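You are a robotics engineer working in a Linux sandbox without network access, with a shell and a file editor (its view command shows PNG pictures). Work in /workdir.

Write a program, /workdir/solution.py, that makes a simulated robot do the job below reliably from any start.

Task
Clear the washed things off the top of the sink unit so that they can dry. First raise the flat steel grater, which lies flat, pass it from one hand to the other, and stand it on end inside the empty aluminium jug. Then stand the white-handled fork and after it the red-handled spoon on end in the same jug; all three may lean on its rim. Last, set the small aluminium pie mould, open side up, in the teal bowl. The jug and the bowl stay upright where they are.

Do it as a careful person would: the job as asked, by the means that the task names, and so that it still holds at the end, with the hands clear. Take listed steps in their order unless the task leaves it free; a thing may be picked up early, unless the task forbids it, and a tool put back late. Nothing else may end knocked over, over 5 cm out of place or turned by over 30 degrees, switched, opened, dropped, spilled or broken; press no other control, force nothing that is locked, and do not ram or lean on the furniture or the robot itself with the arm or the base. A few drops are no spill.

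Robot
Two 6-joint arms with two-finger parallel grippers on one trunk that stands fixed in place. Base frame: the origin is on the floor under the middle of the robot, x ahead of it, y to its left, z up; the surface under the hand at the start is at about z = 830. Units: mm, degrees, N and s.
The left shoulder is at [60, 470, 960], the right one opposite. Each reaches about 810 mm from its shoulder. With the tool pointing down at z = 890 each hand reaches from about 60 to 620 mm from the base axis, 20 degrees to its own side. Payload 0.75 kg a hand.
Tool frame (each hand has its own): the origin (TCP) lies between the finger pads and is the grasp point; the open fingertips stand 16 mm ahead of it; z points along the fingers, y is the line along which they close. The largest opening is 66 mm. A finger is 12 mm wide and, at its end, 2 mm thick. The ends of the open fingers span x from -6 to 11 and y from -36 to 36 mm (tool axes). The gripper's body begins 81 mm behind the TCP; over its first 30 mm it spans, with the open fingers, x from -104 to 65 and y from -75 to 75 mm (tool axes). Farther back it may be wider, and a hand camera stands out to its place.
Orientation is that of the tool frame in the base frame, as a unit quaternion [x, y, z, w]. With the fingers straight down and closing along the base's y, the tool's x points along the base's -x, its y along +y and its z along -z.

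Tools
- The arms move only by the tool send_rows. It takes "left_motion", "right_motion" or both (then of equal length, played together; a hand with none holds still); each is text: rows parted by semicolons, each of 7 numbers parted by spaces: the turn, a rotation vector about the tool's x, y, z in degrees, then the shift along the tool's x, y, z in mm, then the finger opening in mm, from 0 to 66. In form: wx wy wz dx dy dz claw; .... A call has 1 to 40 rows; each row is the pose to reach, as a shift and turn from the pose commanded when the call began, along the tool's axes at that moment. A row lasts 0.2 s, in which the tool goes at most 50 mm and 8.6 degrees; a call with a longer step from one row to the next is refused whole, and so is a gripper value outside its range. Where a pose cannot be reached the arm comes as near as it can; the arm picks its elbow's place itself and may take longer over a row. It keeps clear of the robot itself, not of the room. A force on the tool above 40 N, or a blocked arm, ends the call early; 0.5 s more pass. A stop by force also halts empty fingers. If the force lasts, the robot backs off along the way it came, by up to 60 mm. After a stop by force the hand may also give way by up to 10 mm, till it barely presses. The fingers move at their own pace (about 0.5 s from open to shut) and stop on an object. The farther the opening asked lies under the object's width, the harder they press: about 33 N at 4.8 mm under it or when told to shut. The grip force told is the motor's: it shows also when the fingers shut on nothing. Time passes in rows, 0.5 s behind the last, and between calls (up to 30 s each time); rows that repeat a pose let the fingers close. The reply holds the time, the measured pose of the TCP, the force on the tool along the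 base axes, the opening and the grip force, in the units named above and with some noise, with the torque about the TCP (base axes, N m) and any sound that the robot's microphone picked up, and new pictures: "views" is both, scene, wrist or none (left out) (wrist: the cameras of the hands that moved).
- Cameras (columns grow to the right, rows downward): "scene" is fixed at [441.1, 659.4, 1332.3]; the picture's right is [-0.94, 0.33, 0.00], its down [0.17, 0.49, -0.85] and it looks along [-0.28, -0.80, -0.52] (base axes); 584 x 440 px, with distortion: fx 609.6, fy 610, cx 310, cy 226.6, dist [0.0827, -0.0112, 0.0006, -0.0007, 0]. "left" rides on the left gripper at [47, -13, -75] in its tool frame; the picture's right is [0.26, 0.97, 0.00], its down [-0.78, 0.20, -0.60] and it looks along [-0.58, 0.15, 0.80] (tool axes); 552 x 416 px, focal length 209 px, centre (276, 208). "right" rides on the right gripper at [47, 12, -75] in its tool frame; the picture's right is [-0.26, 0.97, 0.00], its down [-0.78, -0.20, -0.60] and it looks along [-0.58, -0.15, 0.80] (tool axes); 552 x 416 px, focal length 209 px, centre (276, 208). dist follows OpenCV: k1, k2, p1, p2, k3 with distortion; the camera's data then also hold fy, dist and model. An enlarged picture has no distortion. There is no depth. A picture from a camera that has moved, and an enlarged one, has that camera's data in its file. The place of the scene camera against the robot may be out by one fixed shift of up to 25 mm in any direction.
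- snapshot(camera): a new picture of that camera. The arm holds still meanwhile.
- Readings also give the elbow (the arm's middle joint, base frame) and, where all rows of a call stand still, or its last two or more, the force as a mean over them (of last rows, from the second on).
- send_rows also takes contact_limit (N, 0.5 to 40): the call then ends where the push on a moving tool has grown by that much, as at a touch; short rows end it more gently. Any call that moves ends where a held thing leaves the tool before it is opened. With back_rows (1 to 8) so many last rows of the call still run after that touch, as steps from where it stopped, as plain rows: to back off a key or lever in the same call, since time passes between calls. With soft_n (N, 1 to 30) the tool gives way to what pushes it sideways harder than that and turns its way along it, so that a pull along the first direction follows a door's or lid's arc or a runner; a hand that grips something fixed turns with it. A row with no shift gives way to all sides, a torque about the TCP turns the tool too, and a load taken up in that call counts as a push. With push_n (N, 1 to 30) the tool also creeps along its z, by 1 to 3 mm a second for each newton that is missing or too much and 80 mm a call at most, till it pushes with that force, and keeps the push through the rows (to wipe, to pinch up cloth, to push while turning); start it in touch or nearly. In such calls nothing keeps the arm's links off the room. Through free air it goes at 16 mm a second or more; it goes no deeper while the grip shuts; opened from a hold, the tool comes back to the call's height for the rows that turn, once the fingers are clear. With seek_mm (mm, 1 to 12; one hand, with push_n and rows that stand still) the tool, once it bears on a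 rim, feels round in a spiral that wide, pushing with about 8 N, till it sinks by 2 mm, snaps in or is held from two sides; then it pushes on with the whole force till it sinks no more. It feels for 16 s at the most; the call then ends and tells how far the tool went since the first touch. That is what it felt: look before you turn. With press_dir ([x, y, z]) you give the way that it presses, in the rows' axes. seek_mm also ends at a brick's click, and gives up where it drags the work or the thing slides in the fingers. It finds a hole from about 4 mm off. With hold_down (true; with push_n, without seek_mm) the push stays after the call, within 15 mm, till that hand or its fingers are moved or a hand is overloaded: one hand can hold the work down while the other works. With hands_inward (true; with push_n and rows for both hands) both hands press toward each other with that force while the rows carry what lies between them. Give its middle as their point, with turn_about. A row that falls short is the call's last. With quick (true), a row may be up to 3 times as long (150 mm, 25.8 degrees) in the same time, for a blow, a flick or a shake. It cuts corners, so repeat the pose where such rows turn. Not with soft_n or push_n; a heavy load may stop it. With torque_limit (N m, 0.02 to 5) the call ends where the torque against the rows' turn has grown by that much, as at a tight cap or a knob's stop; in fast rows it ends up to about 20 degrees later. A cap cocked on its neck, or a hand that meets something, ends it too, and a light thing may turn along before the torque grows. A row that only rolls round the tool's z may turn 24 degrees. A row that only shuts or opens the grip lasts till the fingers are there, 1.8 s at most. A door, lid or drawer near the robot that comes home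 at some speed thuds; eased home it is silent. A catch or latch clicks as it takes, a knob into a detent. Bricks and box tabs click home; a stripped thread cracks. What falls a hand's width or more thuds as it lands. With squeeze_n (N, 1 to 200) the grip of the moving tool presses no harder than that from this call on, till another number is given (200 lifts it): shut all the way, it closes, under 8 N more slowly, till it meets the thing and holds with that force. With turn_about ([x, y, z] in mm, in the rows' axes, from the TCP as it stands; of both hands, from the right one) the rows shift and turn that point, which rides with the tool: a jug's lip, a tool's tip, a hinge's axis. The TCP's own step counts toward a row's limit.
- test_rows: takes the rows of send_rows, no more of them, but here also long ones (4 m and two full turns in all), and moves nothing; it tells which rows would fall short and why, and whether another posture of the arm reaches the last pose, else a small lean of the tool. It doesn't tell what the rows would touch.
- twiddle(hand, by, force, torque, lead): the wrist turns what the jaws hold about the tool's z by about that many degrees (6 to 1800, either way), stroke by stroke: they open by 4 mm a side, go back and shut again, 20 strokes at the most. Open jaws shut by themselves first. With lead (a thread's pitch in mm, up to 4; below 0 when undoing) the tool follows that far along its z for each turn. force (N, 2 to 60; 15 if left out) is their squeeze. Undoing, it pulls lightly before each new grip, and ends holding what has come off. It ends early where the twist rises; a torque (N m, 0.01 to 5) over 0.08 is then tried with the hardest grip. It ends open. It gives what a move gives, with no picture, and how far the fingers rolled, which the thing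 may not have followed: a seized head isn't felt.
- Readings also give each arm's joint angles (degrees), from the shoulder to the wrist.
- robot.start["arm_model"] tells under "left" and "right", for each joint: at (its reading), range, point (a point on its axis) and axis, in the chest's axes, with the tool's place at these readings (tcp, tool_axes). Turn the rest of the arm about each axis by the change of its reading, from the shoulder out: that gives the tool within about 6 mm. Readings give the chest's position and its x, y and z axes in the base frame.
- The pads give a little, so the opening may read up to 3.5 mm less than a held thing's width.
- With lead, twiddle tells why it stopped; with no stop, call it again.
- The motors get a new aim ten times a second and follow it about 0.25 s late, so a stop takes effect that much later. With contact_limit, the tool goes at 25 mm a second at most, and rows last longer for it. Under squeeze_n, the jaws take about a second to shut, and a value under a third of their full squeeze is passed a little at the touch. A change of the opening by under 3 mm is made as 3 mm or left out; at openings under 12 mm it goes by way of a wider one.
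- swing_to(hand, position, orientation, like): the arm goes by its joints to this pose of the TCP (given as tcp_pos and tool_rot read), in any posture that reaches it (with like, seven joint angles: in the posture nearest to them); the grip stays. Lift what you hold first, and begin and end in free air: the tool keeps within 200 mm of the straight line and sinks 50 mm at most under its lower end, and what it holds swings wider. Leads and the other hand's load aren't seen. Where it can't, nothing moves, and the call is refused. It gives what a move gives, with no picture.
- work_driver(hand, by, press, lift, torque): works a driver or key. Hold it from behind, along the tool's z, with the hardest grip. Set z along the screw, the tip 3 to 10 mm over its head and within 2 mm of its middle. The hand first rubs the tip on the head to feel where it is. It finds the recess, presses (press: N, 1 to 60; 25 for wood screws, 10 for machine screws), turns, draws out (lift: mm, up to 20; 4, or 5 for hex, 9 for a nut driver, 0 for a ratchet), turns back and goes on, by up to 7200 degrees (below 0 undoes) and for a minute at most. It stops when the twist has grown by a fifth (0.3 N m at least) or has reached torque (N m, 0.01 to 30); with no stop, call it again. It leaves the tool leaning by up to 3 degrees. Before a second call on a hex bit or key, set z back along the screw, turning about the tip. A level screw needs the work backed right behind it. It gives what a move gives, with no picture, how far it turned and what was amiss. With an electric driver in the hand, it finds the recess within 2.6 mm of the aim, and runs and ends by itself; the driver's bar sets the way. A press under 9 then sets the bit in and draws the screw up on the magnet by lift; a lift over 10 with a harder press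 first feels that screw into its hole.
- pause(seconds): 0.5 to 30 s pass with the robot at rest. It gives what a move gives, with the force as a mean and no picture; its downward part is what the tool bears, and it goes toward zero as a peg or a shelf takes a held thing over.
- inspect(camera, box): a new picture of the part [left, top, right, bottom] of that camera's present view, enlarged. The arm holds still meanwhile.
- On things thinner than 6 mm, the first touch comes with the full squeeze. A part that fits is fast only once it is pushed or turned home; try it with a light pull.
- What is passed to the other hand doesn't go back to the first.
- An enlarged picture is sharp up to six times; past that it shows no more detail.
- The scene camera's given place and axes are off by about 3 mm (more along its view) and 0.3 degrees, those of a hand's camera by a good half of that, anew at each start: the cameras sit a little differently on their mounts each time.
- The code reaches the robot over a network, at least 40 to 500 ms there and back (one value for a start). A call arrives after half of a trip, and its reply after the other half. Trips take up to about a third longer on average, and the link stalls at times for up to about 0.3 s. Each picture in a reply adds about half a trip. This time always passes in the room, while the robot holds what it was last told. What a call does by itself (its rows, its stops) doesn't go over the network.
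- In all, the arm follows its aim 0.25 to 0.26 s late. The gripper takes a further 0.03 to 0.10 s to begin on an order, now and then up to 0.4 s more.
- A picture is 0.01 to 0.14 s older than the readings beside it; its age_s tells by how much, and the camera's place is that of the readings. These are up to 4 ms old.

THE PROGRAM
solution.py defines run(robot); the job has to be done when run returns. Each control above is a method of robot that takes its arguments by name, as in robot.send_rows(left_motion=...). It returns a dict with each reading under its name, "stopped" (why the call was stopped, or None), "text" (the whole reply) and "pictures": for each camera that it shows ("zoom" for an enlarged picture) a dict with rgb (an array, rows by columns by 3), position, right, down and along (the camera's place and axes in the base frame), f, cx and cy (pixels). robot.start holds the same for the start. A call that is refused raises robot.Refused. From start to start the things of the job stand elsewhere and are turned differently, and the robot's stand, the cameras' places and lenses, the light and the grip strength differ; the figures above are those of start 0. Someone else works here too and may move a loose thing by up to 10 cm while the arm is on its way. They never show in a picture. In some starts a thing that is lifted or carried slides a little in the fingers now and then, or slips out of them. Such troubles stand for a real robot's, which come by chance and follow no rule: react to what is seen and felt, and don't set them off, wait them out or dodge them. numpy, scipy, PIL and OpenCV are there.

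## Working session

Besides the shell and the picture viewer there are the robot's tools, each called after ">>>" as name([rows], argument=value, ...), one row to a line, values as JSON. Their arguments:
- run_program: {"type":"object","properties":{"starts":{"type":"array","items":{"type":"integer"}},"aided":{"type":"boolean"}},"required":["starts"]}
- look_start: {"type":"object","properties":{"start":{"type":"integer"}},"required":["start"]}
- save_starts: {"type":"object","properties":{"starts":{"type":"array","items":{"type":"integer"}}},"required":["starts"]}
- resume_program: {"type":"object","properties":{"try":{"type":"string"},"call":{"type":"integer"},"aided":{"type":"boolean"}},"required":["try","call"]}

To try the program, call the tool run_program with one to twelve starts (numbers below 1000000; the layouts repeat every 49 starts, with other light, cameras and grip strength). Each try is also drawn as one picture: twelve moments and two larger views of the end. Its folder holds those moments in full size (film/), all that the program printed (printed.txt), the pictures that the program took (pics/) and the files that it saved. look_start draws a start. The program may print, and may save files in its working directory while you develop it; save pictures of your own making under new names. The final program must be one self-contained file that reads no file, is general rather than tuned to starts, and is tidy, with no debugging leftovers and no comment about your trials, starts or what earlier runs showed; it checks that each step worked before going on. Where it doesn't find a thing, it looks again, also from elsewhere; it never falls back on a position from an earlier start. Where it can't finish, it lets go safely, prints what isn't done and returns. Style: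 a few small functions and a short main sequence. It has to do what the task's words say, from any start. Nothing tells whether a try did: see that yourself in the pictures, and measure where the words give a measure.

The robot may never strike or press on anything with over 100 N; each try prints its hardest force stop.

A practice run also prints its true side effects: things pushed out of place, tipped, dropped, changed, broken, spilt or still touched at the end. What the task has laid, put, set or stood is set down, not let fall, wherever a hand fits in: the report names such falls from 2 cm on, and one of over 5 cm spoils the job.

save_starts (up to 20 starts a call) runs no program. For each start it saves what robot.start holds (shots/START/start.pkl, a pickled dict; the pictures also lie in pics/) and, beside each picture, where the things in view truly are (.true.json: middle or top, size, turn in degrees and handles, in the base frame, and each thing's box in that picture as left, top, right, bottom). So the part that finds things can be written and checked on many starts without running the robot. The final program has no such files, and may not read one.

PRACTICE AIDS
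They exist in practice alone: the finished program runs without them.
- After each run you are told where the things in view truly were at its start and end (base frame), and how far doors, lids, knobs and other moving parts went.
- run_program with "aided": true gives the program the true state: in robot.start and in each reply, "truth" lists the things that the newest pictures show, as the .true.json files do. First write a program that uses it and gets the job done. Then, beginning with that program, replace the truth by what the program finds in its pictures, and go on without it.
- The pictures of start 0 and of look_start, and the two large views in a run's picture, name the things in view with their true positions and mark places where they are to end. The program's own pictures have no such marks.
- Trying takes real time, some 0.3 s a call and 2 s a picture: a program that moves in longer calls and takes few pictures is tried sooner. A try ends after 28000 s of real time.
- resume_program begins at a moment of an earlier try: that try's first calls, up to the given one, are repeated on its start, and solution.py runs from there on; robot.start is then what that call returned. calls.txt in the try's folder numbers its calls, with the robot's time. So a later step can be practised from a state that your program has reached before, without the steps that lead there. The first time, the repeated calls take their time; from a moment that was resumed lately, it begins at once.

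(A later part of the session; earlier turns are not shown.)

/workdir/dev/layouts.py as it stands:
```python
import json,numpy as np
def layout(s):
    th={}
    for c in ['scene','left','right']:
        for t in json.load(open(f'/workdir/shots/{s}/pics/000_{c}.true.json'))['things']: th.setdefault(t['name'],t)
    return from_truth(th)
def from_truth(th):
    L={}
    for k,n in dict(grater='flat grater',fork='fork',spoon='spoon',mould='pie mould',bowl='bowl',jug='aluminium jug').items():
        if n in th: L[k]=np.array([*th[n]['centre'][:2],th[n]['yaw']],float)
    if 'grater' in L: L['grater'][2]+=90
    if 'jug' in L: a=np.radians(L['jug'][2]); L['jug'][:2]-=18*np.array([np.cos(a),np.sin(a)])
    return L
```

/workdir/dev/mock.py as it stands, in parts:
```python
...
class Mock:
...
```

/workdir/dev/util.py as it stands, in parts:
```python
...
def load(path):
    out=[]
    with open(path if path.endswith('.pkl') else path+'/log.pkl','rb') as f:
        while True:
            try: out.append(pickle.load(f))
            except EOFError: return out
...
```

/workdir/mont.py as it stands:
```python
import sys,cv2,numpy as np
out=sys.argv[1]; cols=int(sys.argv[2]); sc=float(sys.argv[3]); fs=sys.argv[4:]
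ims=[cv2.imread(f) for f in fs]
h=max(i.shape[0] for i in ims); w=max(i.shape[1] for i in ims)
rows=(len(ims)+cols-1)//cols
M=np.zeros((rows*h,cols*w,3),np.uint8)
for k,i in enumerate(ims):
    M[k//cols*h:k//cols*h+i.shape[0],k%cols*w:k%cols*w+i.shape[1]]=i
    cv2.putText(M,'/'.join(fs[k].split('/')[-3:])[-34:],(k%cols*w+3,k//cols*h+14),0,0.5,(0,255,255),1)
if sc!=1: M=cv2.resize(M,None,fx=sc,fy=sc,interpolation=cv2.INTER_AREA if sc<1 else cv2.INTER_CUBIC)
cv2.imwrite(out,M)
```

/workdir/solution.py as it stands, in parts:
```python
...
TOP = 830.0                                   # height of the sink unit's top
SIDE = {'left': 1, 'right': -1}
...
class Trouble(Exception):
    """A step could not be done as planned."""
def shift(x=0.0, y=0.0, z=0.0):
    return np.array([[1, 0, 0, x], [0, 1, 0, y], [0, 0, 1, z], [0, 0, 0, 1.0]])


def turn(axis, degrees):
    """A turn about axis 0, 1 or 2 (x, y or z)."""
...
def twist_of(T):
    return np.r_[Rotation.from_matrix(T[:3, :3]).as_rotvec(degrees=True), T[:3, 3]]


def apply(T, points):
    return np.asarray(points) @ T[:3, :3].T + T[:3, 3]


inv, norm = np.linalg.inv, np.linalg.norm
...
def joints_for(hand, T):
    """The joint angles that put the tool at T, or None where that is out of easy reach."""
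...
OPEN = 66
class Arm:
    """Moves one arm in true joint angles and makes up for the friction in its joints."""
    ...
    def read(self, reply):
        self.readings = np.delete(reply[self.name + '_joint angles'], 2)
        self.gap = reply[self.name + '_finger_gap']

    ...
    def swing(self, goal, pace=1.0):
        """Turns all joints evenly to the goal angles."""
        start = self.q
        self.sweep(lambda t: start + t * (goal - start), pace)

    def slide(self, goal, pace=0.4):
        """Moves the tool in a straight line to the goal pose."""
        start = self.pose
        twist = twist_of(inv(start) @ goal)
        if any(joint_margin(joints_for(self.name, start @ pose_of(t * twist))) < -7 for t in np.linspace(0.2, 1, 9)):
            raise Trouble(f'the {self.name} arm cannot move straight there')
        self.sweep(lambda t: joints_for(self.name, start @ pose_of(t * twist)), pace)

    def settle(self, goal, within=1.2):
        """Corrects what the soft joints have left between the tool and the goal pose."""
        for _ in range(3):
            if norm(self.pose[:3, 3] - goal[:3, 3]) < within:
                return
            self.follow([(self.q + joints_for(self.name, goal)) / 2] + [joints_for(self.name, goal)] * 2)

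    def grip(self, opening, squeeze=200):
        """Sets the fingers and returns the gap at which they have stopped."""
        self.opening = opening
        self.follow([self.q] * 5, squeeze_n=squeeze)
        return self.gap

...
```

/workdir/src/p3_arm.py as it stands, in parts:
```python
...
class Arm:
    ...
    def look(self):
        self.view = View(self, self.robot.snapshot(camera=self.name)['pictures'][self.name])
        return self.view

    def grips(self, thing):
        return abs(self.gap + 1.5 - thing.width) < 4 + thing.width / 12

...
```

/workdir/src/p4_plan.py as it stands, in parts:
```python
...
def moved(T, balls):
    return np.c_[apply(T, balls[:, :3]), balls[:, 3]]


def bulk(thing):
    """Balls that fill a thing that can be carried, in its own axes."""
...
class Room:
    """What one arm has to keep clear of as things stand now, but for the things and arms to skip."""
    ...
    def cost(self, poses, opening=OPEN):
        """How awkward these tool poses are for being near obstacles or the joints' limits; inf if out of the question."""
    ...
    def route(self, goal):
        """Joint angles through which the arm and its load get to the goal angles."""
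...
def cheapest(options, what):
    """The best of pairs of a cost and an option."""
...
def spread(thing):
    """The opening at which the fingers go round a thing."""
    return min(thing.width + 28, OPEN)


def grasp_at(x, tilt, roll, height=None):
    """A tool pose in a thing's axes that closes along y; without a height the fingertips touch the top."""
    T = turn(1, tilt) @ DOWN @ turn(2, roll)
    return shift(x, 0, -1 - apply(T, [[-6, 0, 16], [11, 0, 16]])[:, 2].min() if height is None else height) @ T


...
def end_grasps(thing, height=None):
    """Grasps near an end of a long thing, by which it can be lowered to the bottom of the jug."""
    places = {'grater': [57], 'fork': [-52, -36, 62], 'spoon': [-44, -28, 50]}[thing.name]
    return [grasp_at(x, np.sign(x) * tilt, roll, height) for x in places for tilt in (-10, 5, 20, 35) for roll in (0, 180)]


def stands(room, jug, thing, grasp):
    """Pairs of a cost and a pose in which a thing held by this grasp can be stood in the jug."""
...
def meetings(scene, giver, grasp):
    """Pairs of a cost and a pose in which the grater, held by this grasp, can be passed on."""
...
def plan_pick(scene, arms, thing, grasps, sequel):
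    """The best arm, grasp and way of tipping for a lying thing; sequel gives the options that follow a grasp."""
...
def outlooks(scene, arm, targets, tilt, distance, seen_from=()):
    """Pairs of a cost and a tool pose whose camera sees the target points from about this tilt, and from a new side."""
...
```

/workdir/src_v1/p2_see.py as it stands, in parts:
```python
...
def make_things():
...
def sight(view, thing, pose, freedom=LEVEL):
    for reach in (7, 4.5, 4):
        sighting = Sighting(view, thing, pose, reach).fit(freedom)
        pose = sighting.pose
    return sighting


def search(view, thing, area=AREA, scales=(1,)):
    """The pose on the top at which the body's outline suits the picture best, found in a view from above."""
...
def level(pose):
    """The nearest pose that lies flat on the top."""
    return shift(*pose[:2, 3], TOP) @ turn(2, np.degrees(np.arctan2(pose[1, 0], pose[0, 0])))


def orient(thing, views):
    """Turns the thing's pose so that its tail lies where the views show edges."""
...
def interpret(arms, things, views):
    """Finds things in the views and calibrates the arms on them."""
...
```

```bash
cd /workdir; cat > src/p5_task.py <<'E'


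# ---------------------------------------------------------------- looking

PARK = np.array([20.0, -25, 105, 0, 100, 20])
SURVEY = {'left': [(81, 20, 64, -44, 100, -123), (63, 19, 58, -25, 99, -65), (66, 31, 31, 5, 96, 65),
                   (46, 26, 48, 40, 84, 112), (58, 30, 36, -4, 81, 149)],
          'right': [(83, -2, 106, -52, 73, -123), (50, 12, 67, -40, 108, -71), (53, 22, 55, 24, 95, 112),
                    (33, -6, 109, 45, 39, 127), (26, -19, 107, 25, 61, 115)]}


class Scene:
    """The two arms and what is known of the things."""

    def __init__(self, robot):
        self.arms, self.things = [Arm(robot, name) for name in SIDE], make_things()
        self.board, self.jug, self.bowl, self.grater, self.fork, self.spoon, self.mould = self.things

    def other(self, arm):
        return self.arms[arm is self.arms[0]]

    def travel(self, arm, goal):
        if abs(arm.q - goal).max() > 4:
            for q in Room(self, arm).route(goal):
                arm.swing(q)

    def reach(self, arm, pose):
        self.travel(arm, joints_for(arm.name, pose))


def survey(scene):
    views = []
    for arm in scene.arms:
        scene.travel(arm, PARK)
    for arm in scene.arms:
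        for q in SURVEY[arm.name]:
            arm.swing(np.array(q))
            views.append(arm.look())
        arm.swing(PARK)
    interpret(scene.arms, scene.things[:-1], views)
    note('errors', scene.arms[0].errors, scene.arms[1].errors)   #dev
    for thing in scene.things: compare(thing)   #dev
    scene.mould.pose = truth_pose('mould')  #dev


def confirm(view, thing):
    """Corrects a thing's pose where the view shows it about there; else its place counts as unknown."""
    seen = sight(view, thing, thing.pose)
    note('confirm', thing.name, seen.quality * 10, seen.pinned * 10, (seen.pose - thing.pose)[:3, 3])  #dev
    thing.pose = level(seen.pose) if seen.quality > 0.7 and seen.pinned > 0.4 else None
    compare(thing)  #dev
    return thing.pose is not None


def find(scene, thing):
    """Looks for a thing from above, from one place after another."""
    for y in (330, 90, -130):
        middle = np.r_[scene.board.pose[:2, 3] + [40, y], TOP]
        arm = scene.arms[int(y < 200)]
        scene.travel(scene.other(arm), PARK)
        scene.reach(*cheapest(outlooks(scene, arm, middle + 100 * np.array([X, -X, Y, -Y]), 15, 270), 'look'))
        view = arm.look()
        seen = sight(view, thing, search(view, thing))
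        note('find', thing.name, seen.quality * 10, seen.whole * 10)  #dev
        if seen.quality > 0.7 and seen.whole > 0.4:
            thing.pose = level(seen.pose)
            return orient(thing, [view])
    raise Trouble(f'the {thing.name} is nowhere to be seen')


# ---------------------------------------------------------------- handling

def approach(arm, goal):
    """Brings the tool along its fingers to the goal pose."""
    near = goal @ shift(z=-28)
    arm.slide(near)
    arm.settle(near)
    note('near', (arm.pose - near)[:3, 3])  #dev
    arm.slide(goal, 0.25)
    note('at', (arm.pose - goal)[:3, 3])  #dev


def close_on(arm, thing):
    arm.grip(0)
    note('gap', thing.name, arm.gap)  #dev
    if not arm.grips(thing):
        raise Trouble(f'the {arm.name} hand missed the {thing.name}')


def release(arm):
    """Lets go and draws the hand back."""
    width, arm.held = arm.held.width, None
    arm.grip(min(width + 16, OPEN))
    arm.slide(arm.pose @ BACK, 0.3)
    arm.grip(OPEN)


def pick(scene, thing, arms, grasps, sequel):
    """Takes a lying thing and lifts it; returns the arm that holds it."""
    for _ in range(4):
        if thing.pose is None:
            find(scene, thing)
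        arm, grasp, tip = plan_pick(scene, arms, thing, grasps, sequel)
        note('pick', arm.name, twist_of(grasp), twist_of(tip))  #dev
        scene.travel(scene.other(arm), PARK)
        scene.reach(arm, thing.pose @ tip @ grasp @ HOVER)
        if thing is scene.mould: arm.look(); thing.pose = truth_pose('mould'); break   #dev
        if confirm(arm.look(), thing):
            break
    else:
        raise Trouble(f'the {thing.name} is not where it was seen')
    arm.grip(spread(thing))
    goal = thing.pose @ tip @ grasp
    if thing.ends:
        approach(arm, shift(z=-3) @ goal)
    else:
        approach(arm, shift(*np.r_[goal[:2, 0], 0] * 22 * np.sign(goal[2, 0] + 1e-6)) @ goal)
        arm.slide(goal, 0.2)
    close_on(arm, thing)
    arm.look()  #dev
    arm.held, arm.hold = thing, inv(grasp)
    arm.slide(LIFT @ goal, 0.3)
    arm.look(); compare(thing, arm)  #dev
    return arm


def pass_on(scene, giver):
    """Passes the grater to the other hand."""
    taker, grater = scene.other(giver), scene.grater
    pose = cheapest(meetings(scene, giver, inv(giver.hold)), 'pass the grater')
    scene.reach(giver, pose @ inv(giver.hold))
    room = Room(scene, taker, [grater])
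    grasp = cheapest([(room.cost([grater.pose @ grasp @ HOVER, grater.pose @ grasp]) + min(c for c, _ in jug_sequel(scene, grater)(taker, grasp)), grasp)
                      for grasp in FAR_FACE @ end_grasps(grater, 5)], 'take the grater over')
    scene.reach(taker, grater.pose @ grasp @ HOVER)
    taker.look(); compare(grater, giver)  #dev
    approach(taker, grater.pose @ grasp)
    close_on(taker, grater)
    taker.held, taker.hold = grater, inv(grasp)
    release(giver)
    giver.look(); compare(grater, taker)  #dev
    scene.travel(giver, PARK)
    return taker


def jug_sequel(scene, thing):
    return lambda arm, grasp: stands(Room(scene, arm, [thing, scene.other(arm)]), scene.jug, thing, grasp)


def stand(scene, arm):
    """Stands the thing that the arm holds in the jug."""
    thing, watcher = arm.held, scene.other(arm)
    pose = cheapest(jug_sequel(scene, thing)(arm, inv(arm.hold)), f'stand the {thing.name} in the jug')
    scene.reach(arm, RISE @ pose @ inv(arm.hold))
    targets = np.r_[apply(scene.jug.pose, scene.jug.body[:36:9, 0]), moved(thing.pose, bulk(thing))[::6, :3]]
    scene.reach(*cheapest(outlooks(scene, watcher, targets, 55, 210), 'watch'))
    watcher.look(); compare(thing, arm); compare(scene.jug)  #dev
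    arm.settle(RISE @ pose @ inv(arm.hold))
    arm.slide(pose @ inv(arm.hold), 0.3)
    note('at', (arm.pose - pose @ inv(arm.hold))[:3, 3])  #dev
    watcher.look(); compare(thing, arm)  #dev
    release(arm)
    watcher.look(); compare(thing)  #dev


def nests(scene, arm, grasp):
    """Pairs of a cost and a pose in which the mould, held by this grasp, can be set in the bowl."""
    room = Room(scene, arm, [scene.mould, scene.bowl, scene.other(arm)])
    for angle in range(0, 360, 20):
        pose = shift(*scene.bowl.pose[:2, 3], TOP + 6) @ turn(2, angle)
        yield room.cost([shift(z=70) @ pose @ grasp, pose @ grasp, pose @ grasp @ BACK]), pose


def nest_mould(scene):
    grasps = [turn(2, angle) @ grasp_at(0, tilt, 0, 26) for angle in range(0, 360, 20) for tilt in (-15, 0, 15)]
    arm = pick(scene, scene.mould, scene.arms[1:], grasps, lambda arm, grasp: nests(scene, arm, grasp))
    goal = cheapest(nests(scene, arm, inv(arm.hold)), 'set the mould in the bowl') @ inv(arm.hold)
    scene.reach(arm, shift(z=70) @ goal)
    arm.look(); compare(scene.mould, arm)  #dev
    arm.settle(shift(z=70) @ goal)
    arm.slide(goal, 0.25)
    note('at', (arm.pose - goal)[:3, 3])  #dev
    arm.look(); compare(scene.mould, arm)  #dev
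    release(arm)
    arm.look(); compare(scene.mould)  #dev


def run(robot):
    scene = Scene(robot)
    survey(scene)
    grasps = [grasp_at(*how) for how in itertools.product((-48, -35, -15, 5), (-15, 0, 10, 20, 30), (0, 180))]
    giver = pick(scene, scene.grater, scene.arms[:1], grasps, lambda arm, grasp: meetings(scene, arm, grasp))
    stand(scene, pass_on(scene, giver))
    for thing in (scene.fork, scene.spoon):
        stand(scene, pick(scene, thing, scene.arms, end_grasps(thing), jug_sequel(scene, thing)))
    nest_mould(scene)
    for arm in scene.arms:
        scene.travel(arm, PARK)
E
cat > dev/rec.py <<'E'


import pickle as _pickle, signal as _signal, time as _time
_TRUTH = {}
_NAMES = {'flat grater': 'grater', 'fork': 'fork', 'spoon': 'spoon', 'pie mould': 'mould', 'bowl': 'bowl', 'aluminium jug': 'jug'}
def _keep(r):
    for t in r.get('truth') or []:
        if t['name'] in _NAMES: _TRUTH[_NAMES[t['name']]] = dict(t, call=_LOG.n)
class _Rec:
    def __init__(s, robot):
        s._r = robot; s.start = robot.start; s.Refused = robot.Refused; s.f = open('log.pkl', 'wb'); s.n = 0
        _pickle.dump(('start', {}, dict(robot.start)), s.f); _keep(robot.start)
    def __getattr__(s, k):
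        def call(**a):
            r = getattr(s._r, k)(**a); s.n += 1; _LOG.n = s.n; _keep(r); _LOG.t = r.get('t', _LOG.t)
            if r.get('stopped'): note('STOPPED', r['stopped'])
            _pickle.dump((k, a, dict(r)), s.f); s.f.flush(); return r
        return call
class _LOG:
    f = None; n = 0; t = 0; states = None; scene = None
def note(*a):
    if _LOG.f is None: _LOG.f = open('log.txt', 'w', buffering=1)
    print('[%d t%.0f]' % (_LOG.n, _LOG.t), *[np.round(v, 1).tolist() if isinstance(v, (np.ndarray, np.floating, float)) else v for v in a], file=_LOG.f)
def truth_pose(name):
    return shift(*_TRUTH[name]['centre'][:2], TOP)
def compare(thing, arm=None):
    t = _TRUTH.get(thing.name)
    if t is None or thing.pose is None: return note('  ?', thing.name, None if thing.pose is None else thing.pose[:3, 3])
    mid = {'jug': [18, 0, 58], 'bowl': [0, 0, 25], 'mould': [0, 0, 12]}.get(thing.name) or [sum(thing.ends) / 2, 0, 4]
    note('  true', thing.name, 'age', _LOG.n - t['call'], t['centre'], 'yaw', t['yaw'], 'tilt', t['tilt'], 'z', t['foot_top_z'], 'est-true', apply(thing.pose, mid) - t['centre'])
_Scene = Scene
class Scene(_Scene):
    def __init__(s, robot):
        _Scene.__init__(s, robot); _LOG.scene = s
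_look = Arm.look
def _look_and_keep(arm):
    view = _look(arm); s = _LOG.scene
    if _LOG.states is None: _LOG.states = open('states.pkl', 'wb')
    _pickle.dump(dict(call=_LOG.n, arm=arm.name, things={t.name: t.pose for t in s.things},
                      arms={a.name: dict(errors=a.errors, readings=a.readings, gap=a.gap, held=a.held and a.held.name, hold=a.hold) for a in s.arms}), _LOG.states)
    _LOG.states.flush(); return view
Arm.look = _look_and_keep
_run = run
def run(robot):
    def _late(*a):
        raise SystemExit('watchdog')
    _signal.signal(_signal.SIGALRM, _late)
    _signal.alarm(WATCHDOG)
    return _run(_Rec(robot))
E
cat > dev/build.sh <<'E'
#!/bin/bash
cd /workdir
if [ "$1" = final ]; then cat src/p*.py | grep -v '#dev$' > solution.py
else (cat src/p*.py $1; sed "s/WATCHDOG/${2:-1200}/" dev/rec.py) > solution.py; fi
python3 -m py_compile solution.py && wc -l solution.py
E
chmod +x dev/build.sh; dev/build.sh
cat > dev/mock2.py <<'E'
"""dry run with true layout instead of vision: checks planning/motion code paths"""
import sys,os,time; sys.path.insert(0,'/workdir/dev')
from mock import *
from layouts import layout
os.makedirs('/tmp/mock',exist_ok=True); os.chdir('/tmp/mock')
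for n in map(int,sys.argv[1:]):
    g={}; exec(compile(open('/workdir/solution.py').read(),'solution.py','exec'),g); m=Mock(n); L=layout(n)
    if 'jug' not in L: L['jug']={5:np.array([336,-106,16.]),9:np.array([378,-88,-131.])}[n]
    L['board']=np.array([L['grater'][0]-120,L['grater'][1]-339,0]); OFF={'grater':-11.3,'fork':-16.25,'spoon':-21.25}
    def interp(arms,things,views):
        for t in things:
            x,y,a=L[t.name]; t.pose=g['shift'](x,y,830)@g['turn'](2,a+180*(t.name=='grater'))@g['shift'](OFF.get(t.name,0))
    g['interpret']=interp; g['confirm']=lambda v,t:True; g['Arm'].grips=lambda s,t:True
    t0=time.time()
    try: g['run'](m)
    except g['Trouble'] as e: print('TROUBLE',e)
    print(n,'calls',m.n,'%.0fs'%(time.time()-t0),flush=True)
E
export OMP_NUM_THREADS=1; timeout 300 python3 dev/mock2.py 0 1 2 18 20; grep -v true /tmp/mock/log.txt
```

```text
888 solution.py
0 calls 108 15s
1 calls 103 16s
2 calls 105 7s
18 calls 106 17s
20 calls 107 11s
[28 t0] errors [0.0, 0.0, 0.0, 0.0, 0.0, 0.0, 0.0, 0.0, 0.0, 0.0, 0.0, 0.0] [0.0, 0.0, 0.0, 0.0, 0.0, 0.0, 0.0, 0.0, 0.0, 0.0, 0.0, 0.0]
[28 t0]   ? board [298.0, -259.0, 830.0]
[28 t0]   ? mould None
[28 t0] cheapest take the grater 0.1
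[28 t0] pick left [-0.0, -150.0, -0.0, -15.0, 0.0, 15.9] [0.0, 0.0, 0.0, 0.0, 0.0, 0.0]
[35 t0] near [1.1, 0.4, 0.3]
[36 t0] at [-0.1, 0.1, 0.1]
[37 t0] gap grater 0.0
[40 t0] cheapest pass the grater 0.0
[42 t0] cheapest take the grater over 18.5
[47 t0] near [-0.8, 0.4, -0.6]
[48 t0] at [-0.6, 0.5, 0.1]
[49 t0] gap grater 0.0
[54 t0] cheapest stand the grater in the jug 18.5
[58 t0] cheapest watch 19.7
[64 t0] at [-0.1, 0.2, -11.2]
[69 t0] cheapest take the fork 0.7
[69 t0] pick left [0.0, 160.0, 0.0, -52.0, 0.0, 17.8] [0.0, 0.0, 0.0, 0.0, 0.0, 0.0]
[78 t0] near [-0.1, 1.1, -5.3]
[79 t0] at [0.1, 0.5, 0.1]
[80 t0] gap fork 0.0
[83 t0] cheapest stand the fork in the jug 0.6
[85 t0] cheapest watch 13.0
[89 t0] at [-1.6, 1.2, -4.3]
[94 t0] cheapest take the spoon 43.6
[94 t0] pick right [-171.7, -0.0, 54.1, 50.0, 0.0, 18.4] [0.0, 0.0, 0.0, 0.0, 0.0, 0.0]
[103 t0] near [1.4, 0.4, -3.9]
[104 t0] at [-0.2, -0.1, 0.2]
[105 t0] gap spoon 0.0
[108 t0] cheapest stand the spoon in the jug 43.5
[110 t0] cheapest watch 6.3
[115 t0] at [0.0, -0.1, 0.7]
[120 t0] cheapest take the mould 0.0
[120 t0] pick right [0.0, 165.0, 0.0, 0.0, 0.0, 26.0] [0.0, 0.0, 0.0, 0.0, 0.0, 0.0]
[127 t0] near [-1.4, -2.9, -6.1]
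[128 t0] at [-0.1, -0.1, -0.0]
[130 t0] gap mould 0.0
[133 t0] cheapest set the mould in the bowl 0.0
[137 t0] at [-5.3, -1.4, -10.5]
```

>>> run_program(starts=[0], aided=true)

```text
start 0: the program crashed; ended at 301 s after 95 calls; force stops 1, the hardest at 40 N; side effects: none; picture: runs/010_start0/film.png
truly, at the start (base frame, mm): flat grater middle [418.0, 80.0, 835.0], turned -90.0 degrees; fork middle [331.0, 183.0, 833.0], turned 177.0 degrees; spoon middle [336.0, -170.0, 834.0], turned 0.0 degrees; pie mould middle [272.0, -284.0, 842.0], turned 31.0 degrees; bowl middle [313.0, -468.0, 855.0], turned 165.0 degrees; aluminium jug middle [365.0, -39.0, 888.0], turned -151.0 degrees; pepper jar middle [530.0, -280.0, 1155.0], turned -100.0 degrees; palm jar middle [530.0, -350.0, 1150.0], turned -40.0 degrees; paprika jar middle [530.0, -180.0, 1175.0], turned -160.0 degrees; lid middle [530.0, -220.0, 965.0], turned -160.0 degrees; lid middle [410.0, -260.0, 856.0], turned -90.0 degrees; lid middle [530.0, -335.0, 955.0], turned -100.0 degrees; cumin jar middle [530.0, -430.0, 1145.0], turned 20.0 degrees; kettle switch middle [486.0, -2.0, 868.0], turned to 0.0 degrees (shut 0.0, open 14.0); food tub middle [410.0, -260.0, 844.0], turned -90.0 degrees; lid middle [530.0, -445.0, 975.0], turned -40.0 degrees
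truly, at the end (base frame, mm): flat grater middle [406.0, -38.0, 916.0], turned -109.0 degrees; fork middle [350.0, -16.0, 924.0], turned -18.0 degrees; spoon middle [336.0, -170.0, 834.0], turned 0.0 degrees; pie mould middle [272.0, -284.0, 842.0], turned 31.0 degrees; bowl middle [313.0, -468.0, 855.0], turned 165.0 degrees; food tub middle [410.0, -260.0, 844.0], turned -90.0 degrees; lid middle [410.0, -260.0, 856.0], turned -90.0 degrees; aluminium jug middle [365.0, -39.0, 888.0], turned -151.0 degrees; top black drawer middle [418.0, -213.0, 637.0], slid to 0.0 (shut 0.0, open 336.0); chillies jar middle [530.0, -220.0, 899.0], turned -160.0 degrees; kettle switch middle [486.0, -2.0, 868.0], turned to 0.0 degrees (shut 0.0, open 14.0); lid middle [530.0, -220.0, 965.0], turned -160.0 degrees; guava jar middle [530.0, -335.0, 894.0], turned -100.0 degrees; lid middle [530.0, -335.0, 955.0], turned -100.0 degrees; kettle middle [585.0, -13.0, 944.0], turned -110.0 degrees; kettle base middle [596.0, 17.0, 841.0], turned -110.0 degrees
truly, parts that move: kettle switch turns from 0 (shut) to 14 (open) degrees: 0 at the start, 0 to 0 on the way, 0 at the end; kettle lid turns from 0 (shut) to 82 (open) degrees: -0 at the start, -0 to -0 on the way, -0 at the end; top black drawer slides from 0 (shut) to 336 (open) mm: 0 at the start, 0 to 0 on the way, 0 at the end
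Traceback (most recent call last):
  File "solution.py", line 888, in run
    return _run(_Rec(robot))
  File "solution.py", line 836, in run
    stand(scene, pick(scene, thing, scene.arms, end_grasps(thing), jug_sequel(scene, thing)))
                 ~~~~^^^^^^^^^^^^^^^^^^^^^^^^^^^^^^^^^^^^^^^^^^^^^^^^^^^^^^^^^^^^^^^^^^^^^^^
  File "solution.py", line 760, in pick
    close_on(arm, thing)
    ~~~~~~~~^^^^^^^^^^^^
  File "solution.py", line 725, in close_on
    arm.grip(0)
    ~~~~~~~~^^^
  File "solution.py", line 422, in grip
    self.follow([self.q] * 5, squeeze_n=squeeze)
    ~~~~~~~~~~~^^^^^^^^^^^^^^^^^^^^^^^^^^^^^^^^^
  File "solution.py", line 388, in follow
    raise Trouble(f'{self.name} arm: {reply["stopped"] or "its load slipped"}')
<run_path>.Trouble: right arm: stopped in row 1 (right hand): the force on the tool passed its limit at 40 N (the readings are from after the stop); the commanded pose is now the measured one
```

```bash
cd /workdir; cat runs/010_start0/log.txt; ls runs/010_start0/pics | grep png | tr '\n' ' '
```

```text
[27 t90] errors [0.3, -0.1, 0.4, -1.3, 1.9, -2.0, -0.1, -0.0, -0.0, 0.5, 0.8, -1.5] [-0.7, -0.1, 0.1, 2.1, 2.1, 0.1, -0.0, 0.0, -0.0, 1.0, 0.6, 2.5]
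[27 t90]   ? board [291.5, -258.4, 830.0]
[27 t90]   true jug age 1 [365.0, -39.0, 888.0] yaw -151.0 tilt 0 z [830.0, 945.0] est-true [-7.4, 2.2, 0.0]
[27 t90]   true bowl age 0 [313.0, -468.0, 855.0] yaw 165.0 tilt 0 z [830.0, 881.0] est-true [-7.6, 0.1, 0.0]
[27 t90]   true grater age 0 [418.0, 80.0, 835.0] yaw -90.0 tilt 90 z [830.0, 840.0] est-true [-7.2, 2.8, -1.0]
[27 t90]   true fork age 0 [331.0, 183.0, 833.0] yaw 177.0 tilt 0 z [830.0, 837.0] est-true [-8.5, 3.2, 1.0]
[27 t90]   true spoon age 0 [336.0, -170.0, 834.0] yaw 0.0 tilt 0 z [830.0, 837.0] est-true [-3.1, 1.0, 0.0]
[27 t90]   ? mould None
[27 t90] cheapest take the grater 2.0
[27 t90] pick left [-0.0, -160.0, -0.0, -48.0, 0.0, 16.1] [0.0, 0.0, 0.0, 0.0, 0.0, 0.0]
[30 t124] confirm grater 8.5 10.0 [-0.7, -0.1, 1.6]
[30 t124]   true grater age 0 [418.0, 80.0, 835.0] yaw -90.0 tilt 90 z [830.0, 840.0] est-true [-7.9, 2.7, -1.0]
[34 t131] near [0.6, 0.9, -0.8]
[35 t134] at [-1.1, -1.7, 3.6]
[36 t136] gap grater 46.8
[39 t138]   true grater age 0 [413.0, 85.0, 871.0] yaw -90.0 tilt 88 z [863.0, 879.0] est-true [-6.4, 0.7, -0.3]
[39 t138] cheapest pass the grater 0.0
[41 t148] cheapest take the grater over 17.6
[44 t161]   true grater age 0 [320.0, 75.0, 1015.0] yaw -40.0 tilt 1 z [932.0, 1097.0] est-true [-8.3, -0.2, 1.8]
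[46 t166] near [1.1, -0.1, -0.3]
[47 t168] at [-0.5, -0.4, -0.7]
[48 t170] gap grater 45.7
[52 t176]   true grater age 0 [321.0, 75.0, 1014.0] yaw -40.0 tilt 0 z [932.0, 1096.0] est-true [-9.3, -0.2, 2.8]
[54 t186] cheapest stand the grater in the jug 16.6
[55 t192] cheapest watch 2.7
[57 t201]   true grater age 0 [404.0, -35.0, 1050.0] yaw -110.0 tilt 6 z [968.0, 1133.0] est-true [-10.1, 1.1, 2.6]
[57 t201]   true jug age 0 [365.0, -39.0, 888.0] yaw -151.0 tilt 0 z [830.0, 945.0] est-true [-7.4, 2.2, 0.0]
[59 t208] at [0.4, -0.2, 1.4]
[60 t208]   true grater age 0 [403.0, -37.0, 916.0] yaw -110.0 tilt 5 z [834.0, 998.0] est-true [-9.2, 1.3, 1.4]
[64 t215]   true grater age 0 [406.0, -38.0, 916.0] yaw -109.0 tilt 7 z [834.0, 998.0] est-true [-12.2, 2.3, 1.4]
[64 t215] cheapest take the fork 0.7
[64 t215] pick left [177.3, 0.0, 31.3, -52.0, 0.0, 16.1] [0.0, 0.0, 0.0, 0.0, 0.0, 0.0]
[69 t237] confirm fork 10.0 7.8 [-1.0, -1.4, -0.1]
[69 t237]   true fork age 0 [331.0, 183.0, 833.0] yaw 177.0 tilt 0 z [830.0, 837.0] est-true [-9.5, 1.7, 1.0]
[71 t242] near [0.5, -0.4, -0.8]
[72 t245] at [1.1, -0.5, 2.9]
[73 t246] gap fork 10.8
[76 t249]   true fork age 0 [329.0, 183.0, 876.0] yaw 176.0 tilt 1 z [871.0, 881.0] est-true [-10.0, 2.2, -0.0]
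[76 t249] cheapest stand the fork in the jug 0.6
[78 t260] cheapest watch 1.1
[80 t264]   true fork age 0 [353.0, -15.0, 1066.0] yaw -20.0 tilt 96 z [973.0, 1158.0] est-true [-6.6, 1.8, -1.1]
[80 t264]   true jug age 0 [365.0, -39.0, 888.0] yaw -151.0 tilt 0 z [830.0, 945.0] est-true [-7.4, 2.2, 0.0]
[83 t273] at [2.8, -1.8, 6.5]
[84 t273]   true fork age 0 [358.0, -18.0, 935.0] yaw -32.0 tilt 96 z [842.0, 1027.0] est-true [-7.2, 2.3, -2.4]
[88 t280]   true fork age 0 [350.0, -16.0, 924.0] yaw -18.0 tilt 104 z [833.0, 1014.0] est-true [0.8, 0.3, 8.6]
[88 t280] cheapest take the spoon 0.9
[88 t280] pick right [0.0, 160.0, 0.0, -44.0, 0.0, 17.8] [0.0, 0.0, 0.0, 0.0, 0.0, 0.0]
[91 t293] confirm spoon 10.0 10.0 [1.1, 0.7, -0.4]
[91 t293]   true spoon age 0 [336.0, -170.0, 834.0] yaw 0.0 tilt 0 z [830.0, 837.0] est-true [-2.0, 1.9, 0.0]
[93 t298] near [0.1, 1.0, -0.6]
[94 t300] at [-0.5, 0.1, 3.7]
[95 t301] STOPPED stopped in row 1 (right hand): the force on the tool passed its limit at 40 N (the readings are from after the stop); the commanded pose is now the measured one
000_left.png 000_right.png 000_scene.png 007_left.png 010_left.png 013_left.png 016_left.png 018_left.png 024_right.png 027_right.png 031_right.png 034_right.png 036_right.png 042_left.png 050_left.png 053_left.png 060_right.png 070_left.png 077_left.png 080_left.png 085_left.png 091_left.png 097_left.png 099_left.png 104_right.png 109_right.png 113_right.png 117_right.png 
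```

View /workdir/runs/010_start0/film.png

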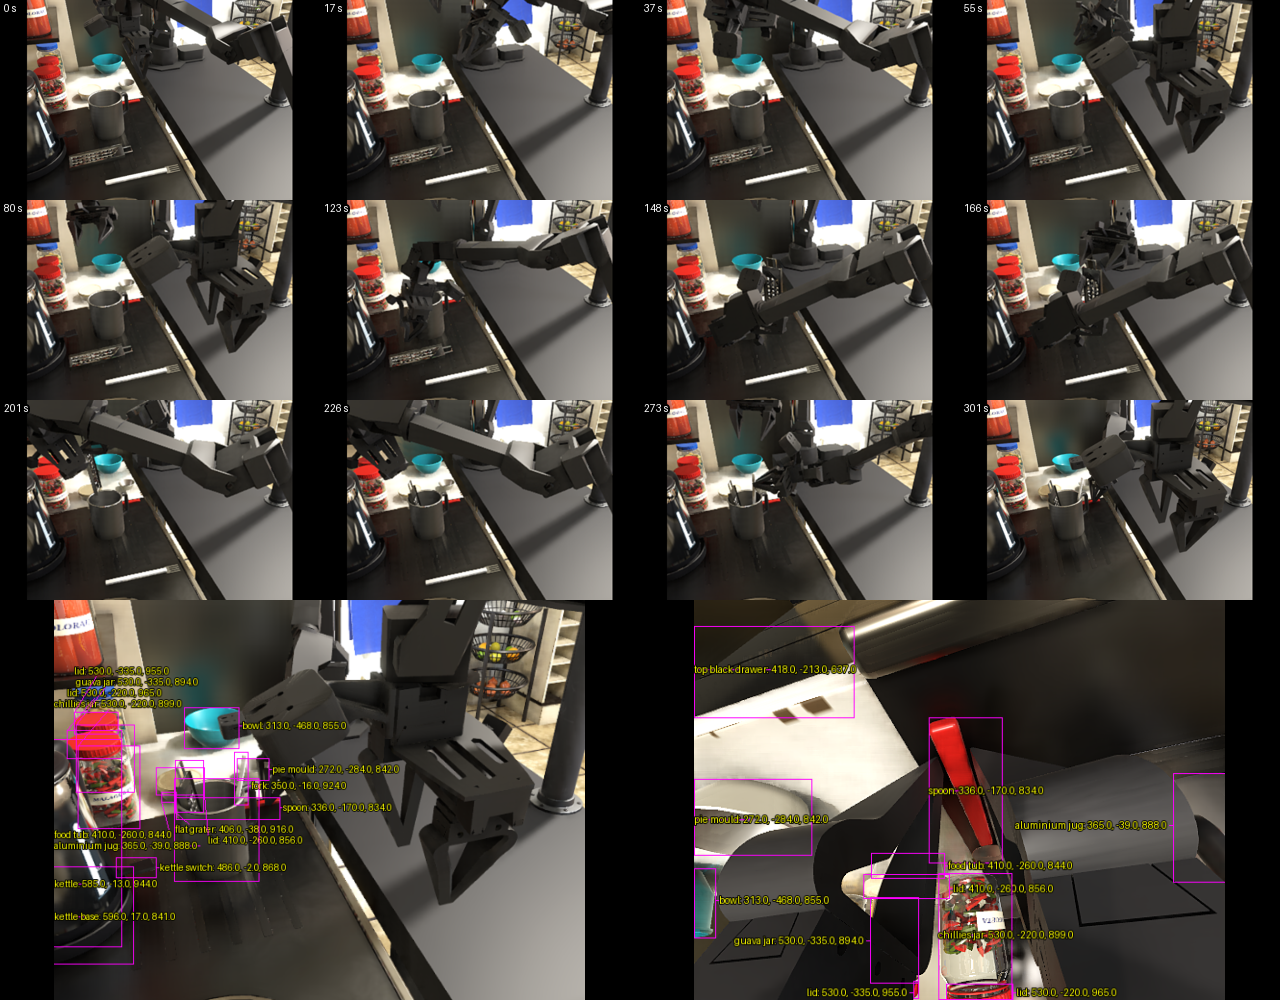

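```bash
cd /workdir; cat > dev/calls.py <<'E'
import sys; sys.path.insert(0,'/workdir/dev')
from util import *
L=load(sys.argv[1]); a,b=int(sys.argv[2]),int(sys.argv[3])
for i,(m,k,r) in enumerate(L):
    if not a<=i<=b: continue
    if m=='send_rows':
        h='left' if 'left_motion' in k else 'right'; rows=k[h+'_motion'].split(';')
        print(i,'t%.0f'%r['t'],h[0],len(rows),'last',rows[-1],'| pos',r[h+'_tcp_pos'],'F',r[h+'_ft_force'],'gap',r[h+'_finger_gap'],r[h+'_gripper_force'],(r['stopped'] or '')[:60])
    else: print(i,m,k)
E
python3 dev/calls.py runs/010_start0 32 38;python3 dev/calls.py runs/010_start0 58 63; python3 dev/calls.py runs/010_start0 70 75; python3 dev/calls.py runs/010_start0 81 95; python3 - <<'E'
import sys; sys.path.insert(0,'/workdir/dev')
from util import *
L=load('/workdir/runs/010_start0'); print(L[95][2]['text'][:1500])
E
cd runs/010_start0/pics; python3 /workdir/mont.py /workdir/v/m.png 4 0.85 042_left.png 050_left.png 053_left.png 060_right.png 070_left.png 077_left.png 080_left.png 085_left.png 091_left.png 097_left.png 099_left.png 104_right.png 109_right.png 113_right.png 117_right.png
```

```text
32 t129 l 10 last 0.78 -0.21 -0.83 -3.22 -9.31 71.11 66.00 | pos [463.2, 76.2, 872.3] F [1.9, -2.7, 5.1] gap 65.9 0.1 
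33 t130 l 3 last -0.07 0.07 -0.03 1.36 2.05 -1.70 66.00 | pos [462.9, 76.9, 869.0] F [-14.4, 15.7, 0.0] gap 65.9 0.1 
34 t131 l 3 last -0.05 0.01 0.04 0.05 0.55 -1.06 66.00 | pos [463.0, 77.2, 869.8] F [-13.1, 15.3, -0.3] gap 65.9 0.0 
35 t134 l 7 last -0.35 0.16 0.06 -0.08 0.43 27.13 66.00 | pos [470.7, 74.6, 847.9] F [-9.7, 8.8, 3.9] gap 65.9 0.0 
36 t136 l 5 last -0.00 0.00 -0.00 0.00 -0.00 0.00 0.00 | pos [473.1, 73.6, 848.3] F [-5.8, 5.9, 3.7] gap 46.8 33.0 
37 snapshot {'camera': 'left'}
38 t138 l 9 last -0.53 0.30 -0.40 21.28 1.82 -58.49 0.00 | pos [469.0, 79.7, 882.6] F [-0.8, 0.5, -9.6] gap 46.8 33.2 
58 t203 r 3 last -0.18 0.48 -0.04 0.70 0.43 -3.30 0.00 | pos [399.3, -28.2, 1106.9] F [-6.7, -24.2, -7.6] gap 45.7 32.8 
59 t208 r 22 last 0.84 -0.46 -1.03 -132.34 0.87 56.43 0.00 | pos [398.2, -25.3, 967.7] F [1.7, 8.1, 5.2] gap 45.7 32.4 
60 snapshot {'camera': 'left'}
61 t210 r 5 last 0.00 0.00 0.00 0.00 0.00 0.00 64.00 | pos [397.7, -25.1, 966.7] F [-2.4, -10.4, 1.7] gap 63.7 0.0 
62 t213 r 11 last 0.52 -0.08 1.85 15.27 -2.69 -66.23 64.00 | pos [347.8, -7.8, 984.2] F [2.3, 2.0, -6.8] gap 63.7 0.1 
63 t215 r 5 last 0.00 0.00 0.00 0.00 0.00 0.00 66.00 | pos [347.8, -7.6, 985.1] F [2.3, 4.6, -6.1] gap 63.7 0.1 
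70 t240 l 5 last -0.00 -0.00 -0.00 0.00 -0.00 0.00 40.00 | pos [427.9, 175.9, 934.3] F [-6.6, 4.1, 1.3] gap 40.0 0.1 
71 t242 l 10 last -0.02 -0.25 -0.04 1.47 -1.92 69.12 40.00 | pos [406.1, 173.9, 868.7] F [7.2, -3.6, 3.8] gap 40.0 0.1 
72 t245 l 7 last 0.07 -0.43 -0.06 0.94 1.51 27.39 40.00 | pos [396.6, 174.7, 845.7] F [6.8, -4.3, 8.4] gap 39.6 0.0 
73 t246 l 5 last -0.00 -0.00 -0.00 -0.00 0.00 0.00 0.00 | pos [396.3, 174.6, 845.7] F [13.2, -8.5, 10.9] gap 10.8 32.5 
74 snapshot {'camera': 'left'}
75 t249 l 9 last 0.75 -0.95 0.49 17.95 -3.34 -60.75 0.00 | pos [393.7, 174.6, 887.3] F [-0.8, 1.1, -8.7] gap 10.8 32.7 
81 t266 l 3 last -0.01 0.14 -1.09 -4.54 2.43 2.75 0.00 | pos [329.9, -6.5, 1128.7] F [-1.9, 0.2, -8.4] gap 10.8 32.7 
82 t267 l 3 last -0.24 0.94 0.75 11.04 -2.85 6.37 0.00 | pos [330.2, -7.1, 1131.1] F [-4.7, 12.0, -3.8] gap 10.8 33.2 
83 t273 l 22 last -1.29 0.98 0.50 141.34 13.92 36.11 0.00 | pos [334.1, -7.3, 994.8] F [1.9, -2.2, 5.7] gap 10.8 32.8 
84 snapshot {'camera': 'right'}
85 t275 l 5 last 0.00 0.00 0.00 0.00 0.00 0.00 28.00 | pos [333.8, -6.8, 994.4] F [-0.1, -0.1, 5.6] gap 27.7 0.1 
86 t278 l 11 last 0.45 -0.73 -0.73 -7.99 -2.15 -65.06 28.00 | pos [282.3, 21.6, 1002.5] F [3.4, -13.1, -6.4] gap 27.7 0.0 
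87 t280 l 5 last 0.00 0.00 0.00 0.00 0.00 0.00 66.00 | pos [282.0, 22.5, 1002.1] F [2.0, -11.1, -6.8] gap 65.9 0.0 
88 snapshot {'camera': 'right'}
89 t289 l 37 last -21.68 68.80 -25.93 -73.12 307.61 -213.28 66.00 | pos [276.2, 391.0, 1109.7] F [1.3, -2.0, -8.8] gap 65.9 0.1 
90 t293 r 19 last 28.26 18.87 50.77 194.21 59.76 54.23 66.00 | pos [234.7, -158.9, 941.5] F [1.5, 1.9, 4.7] gap 63.7 0.0 
91 snapshot {'camera': 'right'}
92 t295 r 5 last -0.00 0.00 0.00 0.00 0.00 0.00 40.00 | pos [234.5, -159.6, 940.6] F [-0.1, -0.9, 2.1] gap 39.6 0.0 
93 t298 r 10 last 0.03 1.07 -0.49 5.54 -3.00 71.39 40.00 | pos [256.3, -158.3, 872.5] F [-0.5, 2.1, 6.6] gap 39.6 0.1 
94 t300 r 7 last -0.21 0.36 -0.10 1.57 -1.68 27.29 40.00 | pos [264.5, -158.4, 849.8] F [-4.4, 1.9, 18.3] gap 39.2 0.2 
95 t301 r 5 last -0.00 0.00 0.00 0.00 0.00 0.00 0.00 | pos [265.0, -159.6, 850.3] F [-1.5, -3.5, 0.2] gap 16.2 0.0 stopped in row 1 (right hand): the force on the tool passed 
t: 301.2
left_tcp_pos: [276.1, 391.4, 1112.7]
left_tool_rot: [-0.017, 0.999, -0.033, 0.015]
left_ft_force: [-1.6, 0.1, -2.8]
left_mean force: [4.2, -2.24, -1.91]
left_moment: [-0.1, -0.28, -0.01]
left_finger_gap: 65.9
left_gripper_force: 0.0
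left_joint angles: [17.4, -25.3, 0.0, 104.7, 3.1, 97.9, 19.8]
left_elbow: [-10.9, 492.1, 1256.9]
right_tcp_pos: [265.0, -159.6, 850.3]
right_tool_rot: [-0.025, 0.982, 0.015, 0.185]
right_ft_force: [-1.5, -3.5, 0.2]
right_mean force: [-4.99, 0.85, 18.06]
right_moment: [0.17, -0.04, 0.15]
right_finger_gap: 16.2
right_gripper_force: 0.0
right_joint angles: [66.3, 10.6, 0.0, 123.2, -30.0, 39.1, 85.7]
right_elbow: [106.1, -366.0, 1243.9]
right joints allow a turn about the tool's z of: [90.0, -260.0]
chest position: [-0.0, -0.1, 959.8]
chest axes: [[1.0, 0.0, 0.0001], [0.0, 1.0, 0.0001], [-0.0001, -0.0001, 1.0]]
stops so far: 1, the hardest at 40 N
stopped in row 1 (right hand): the force on the tool passed its limit at 40 N (the readings are from after the stop); the commanded pose is now the measured one
```

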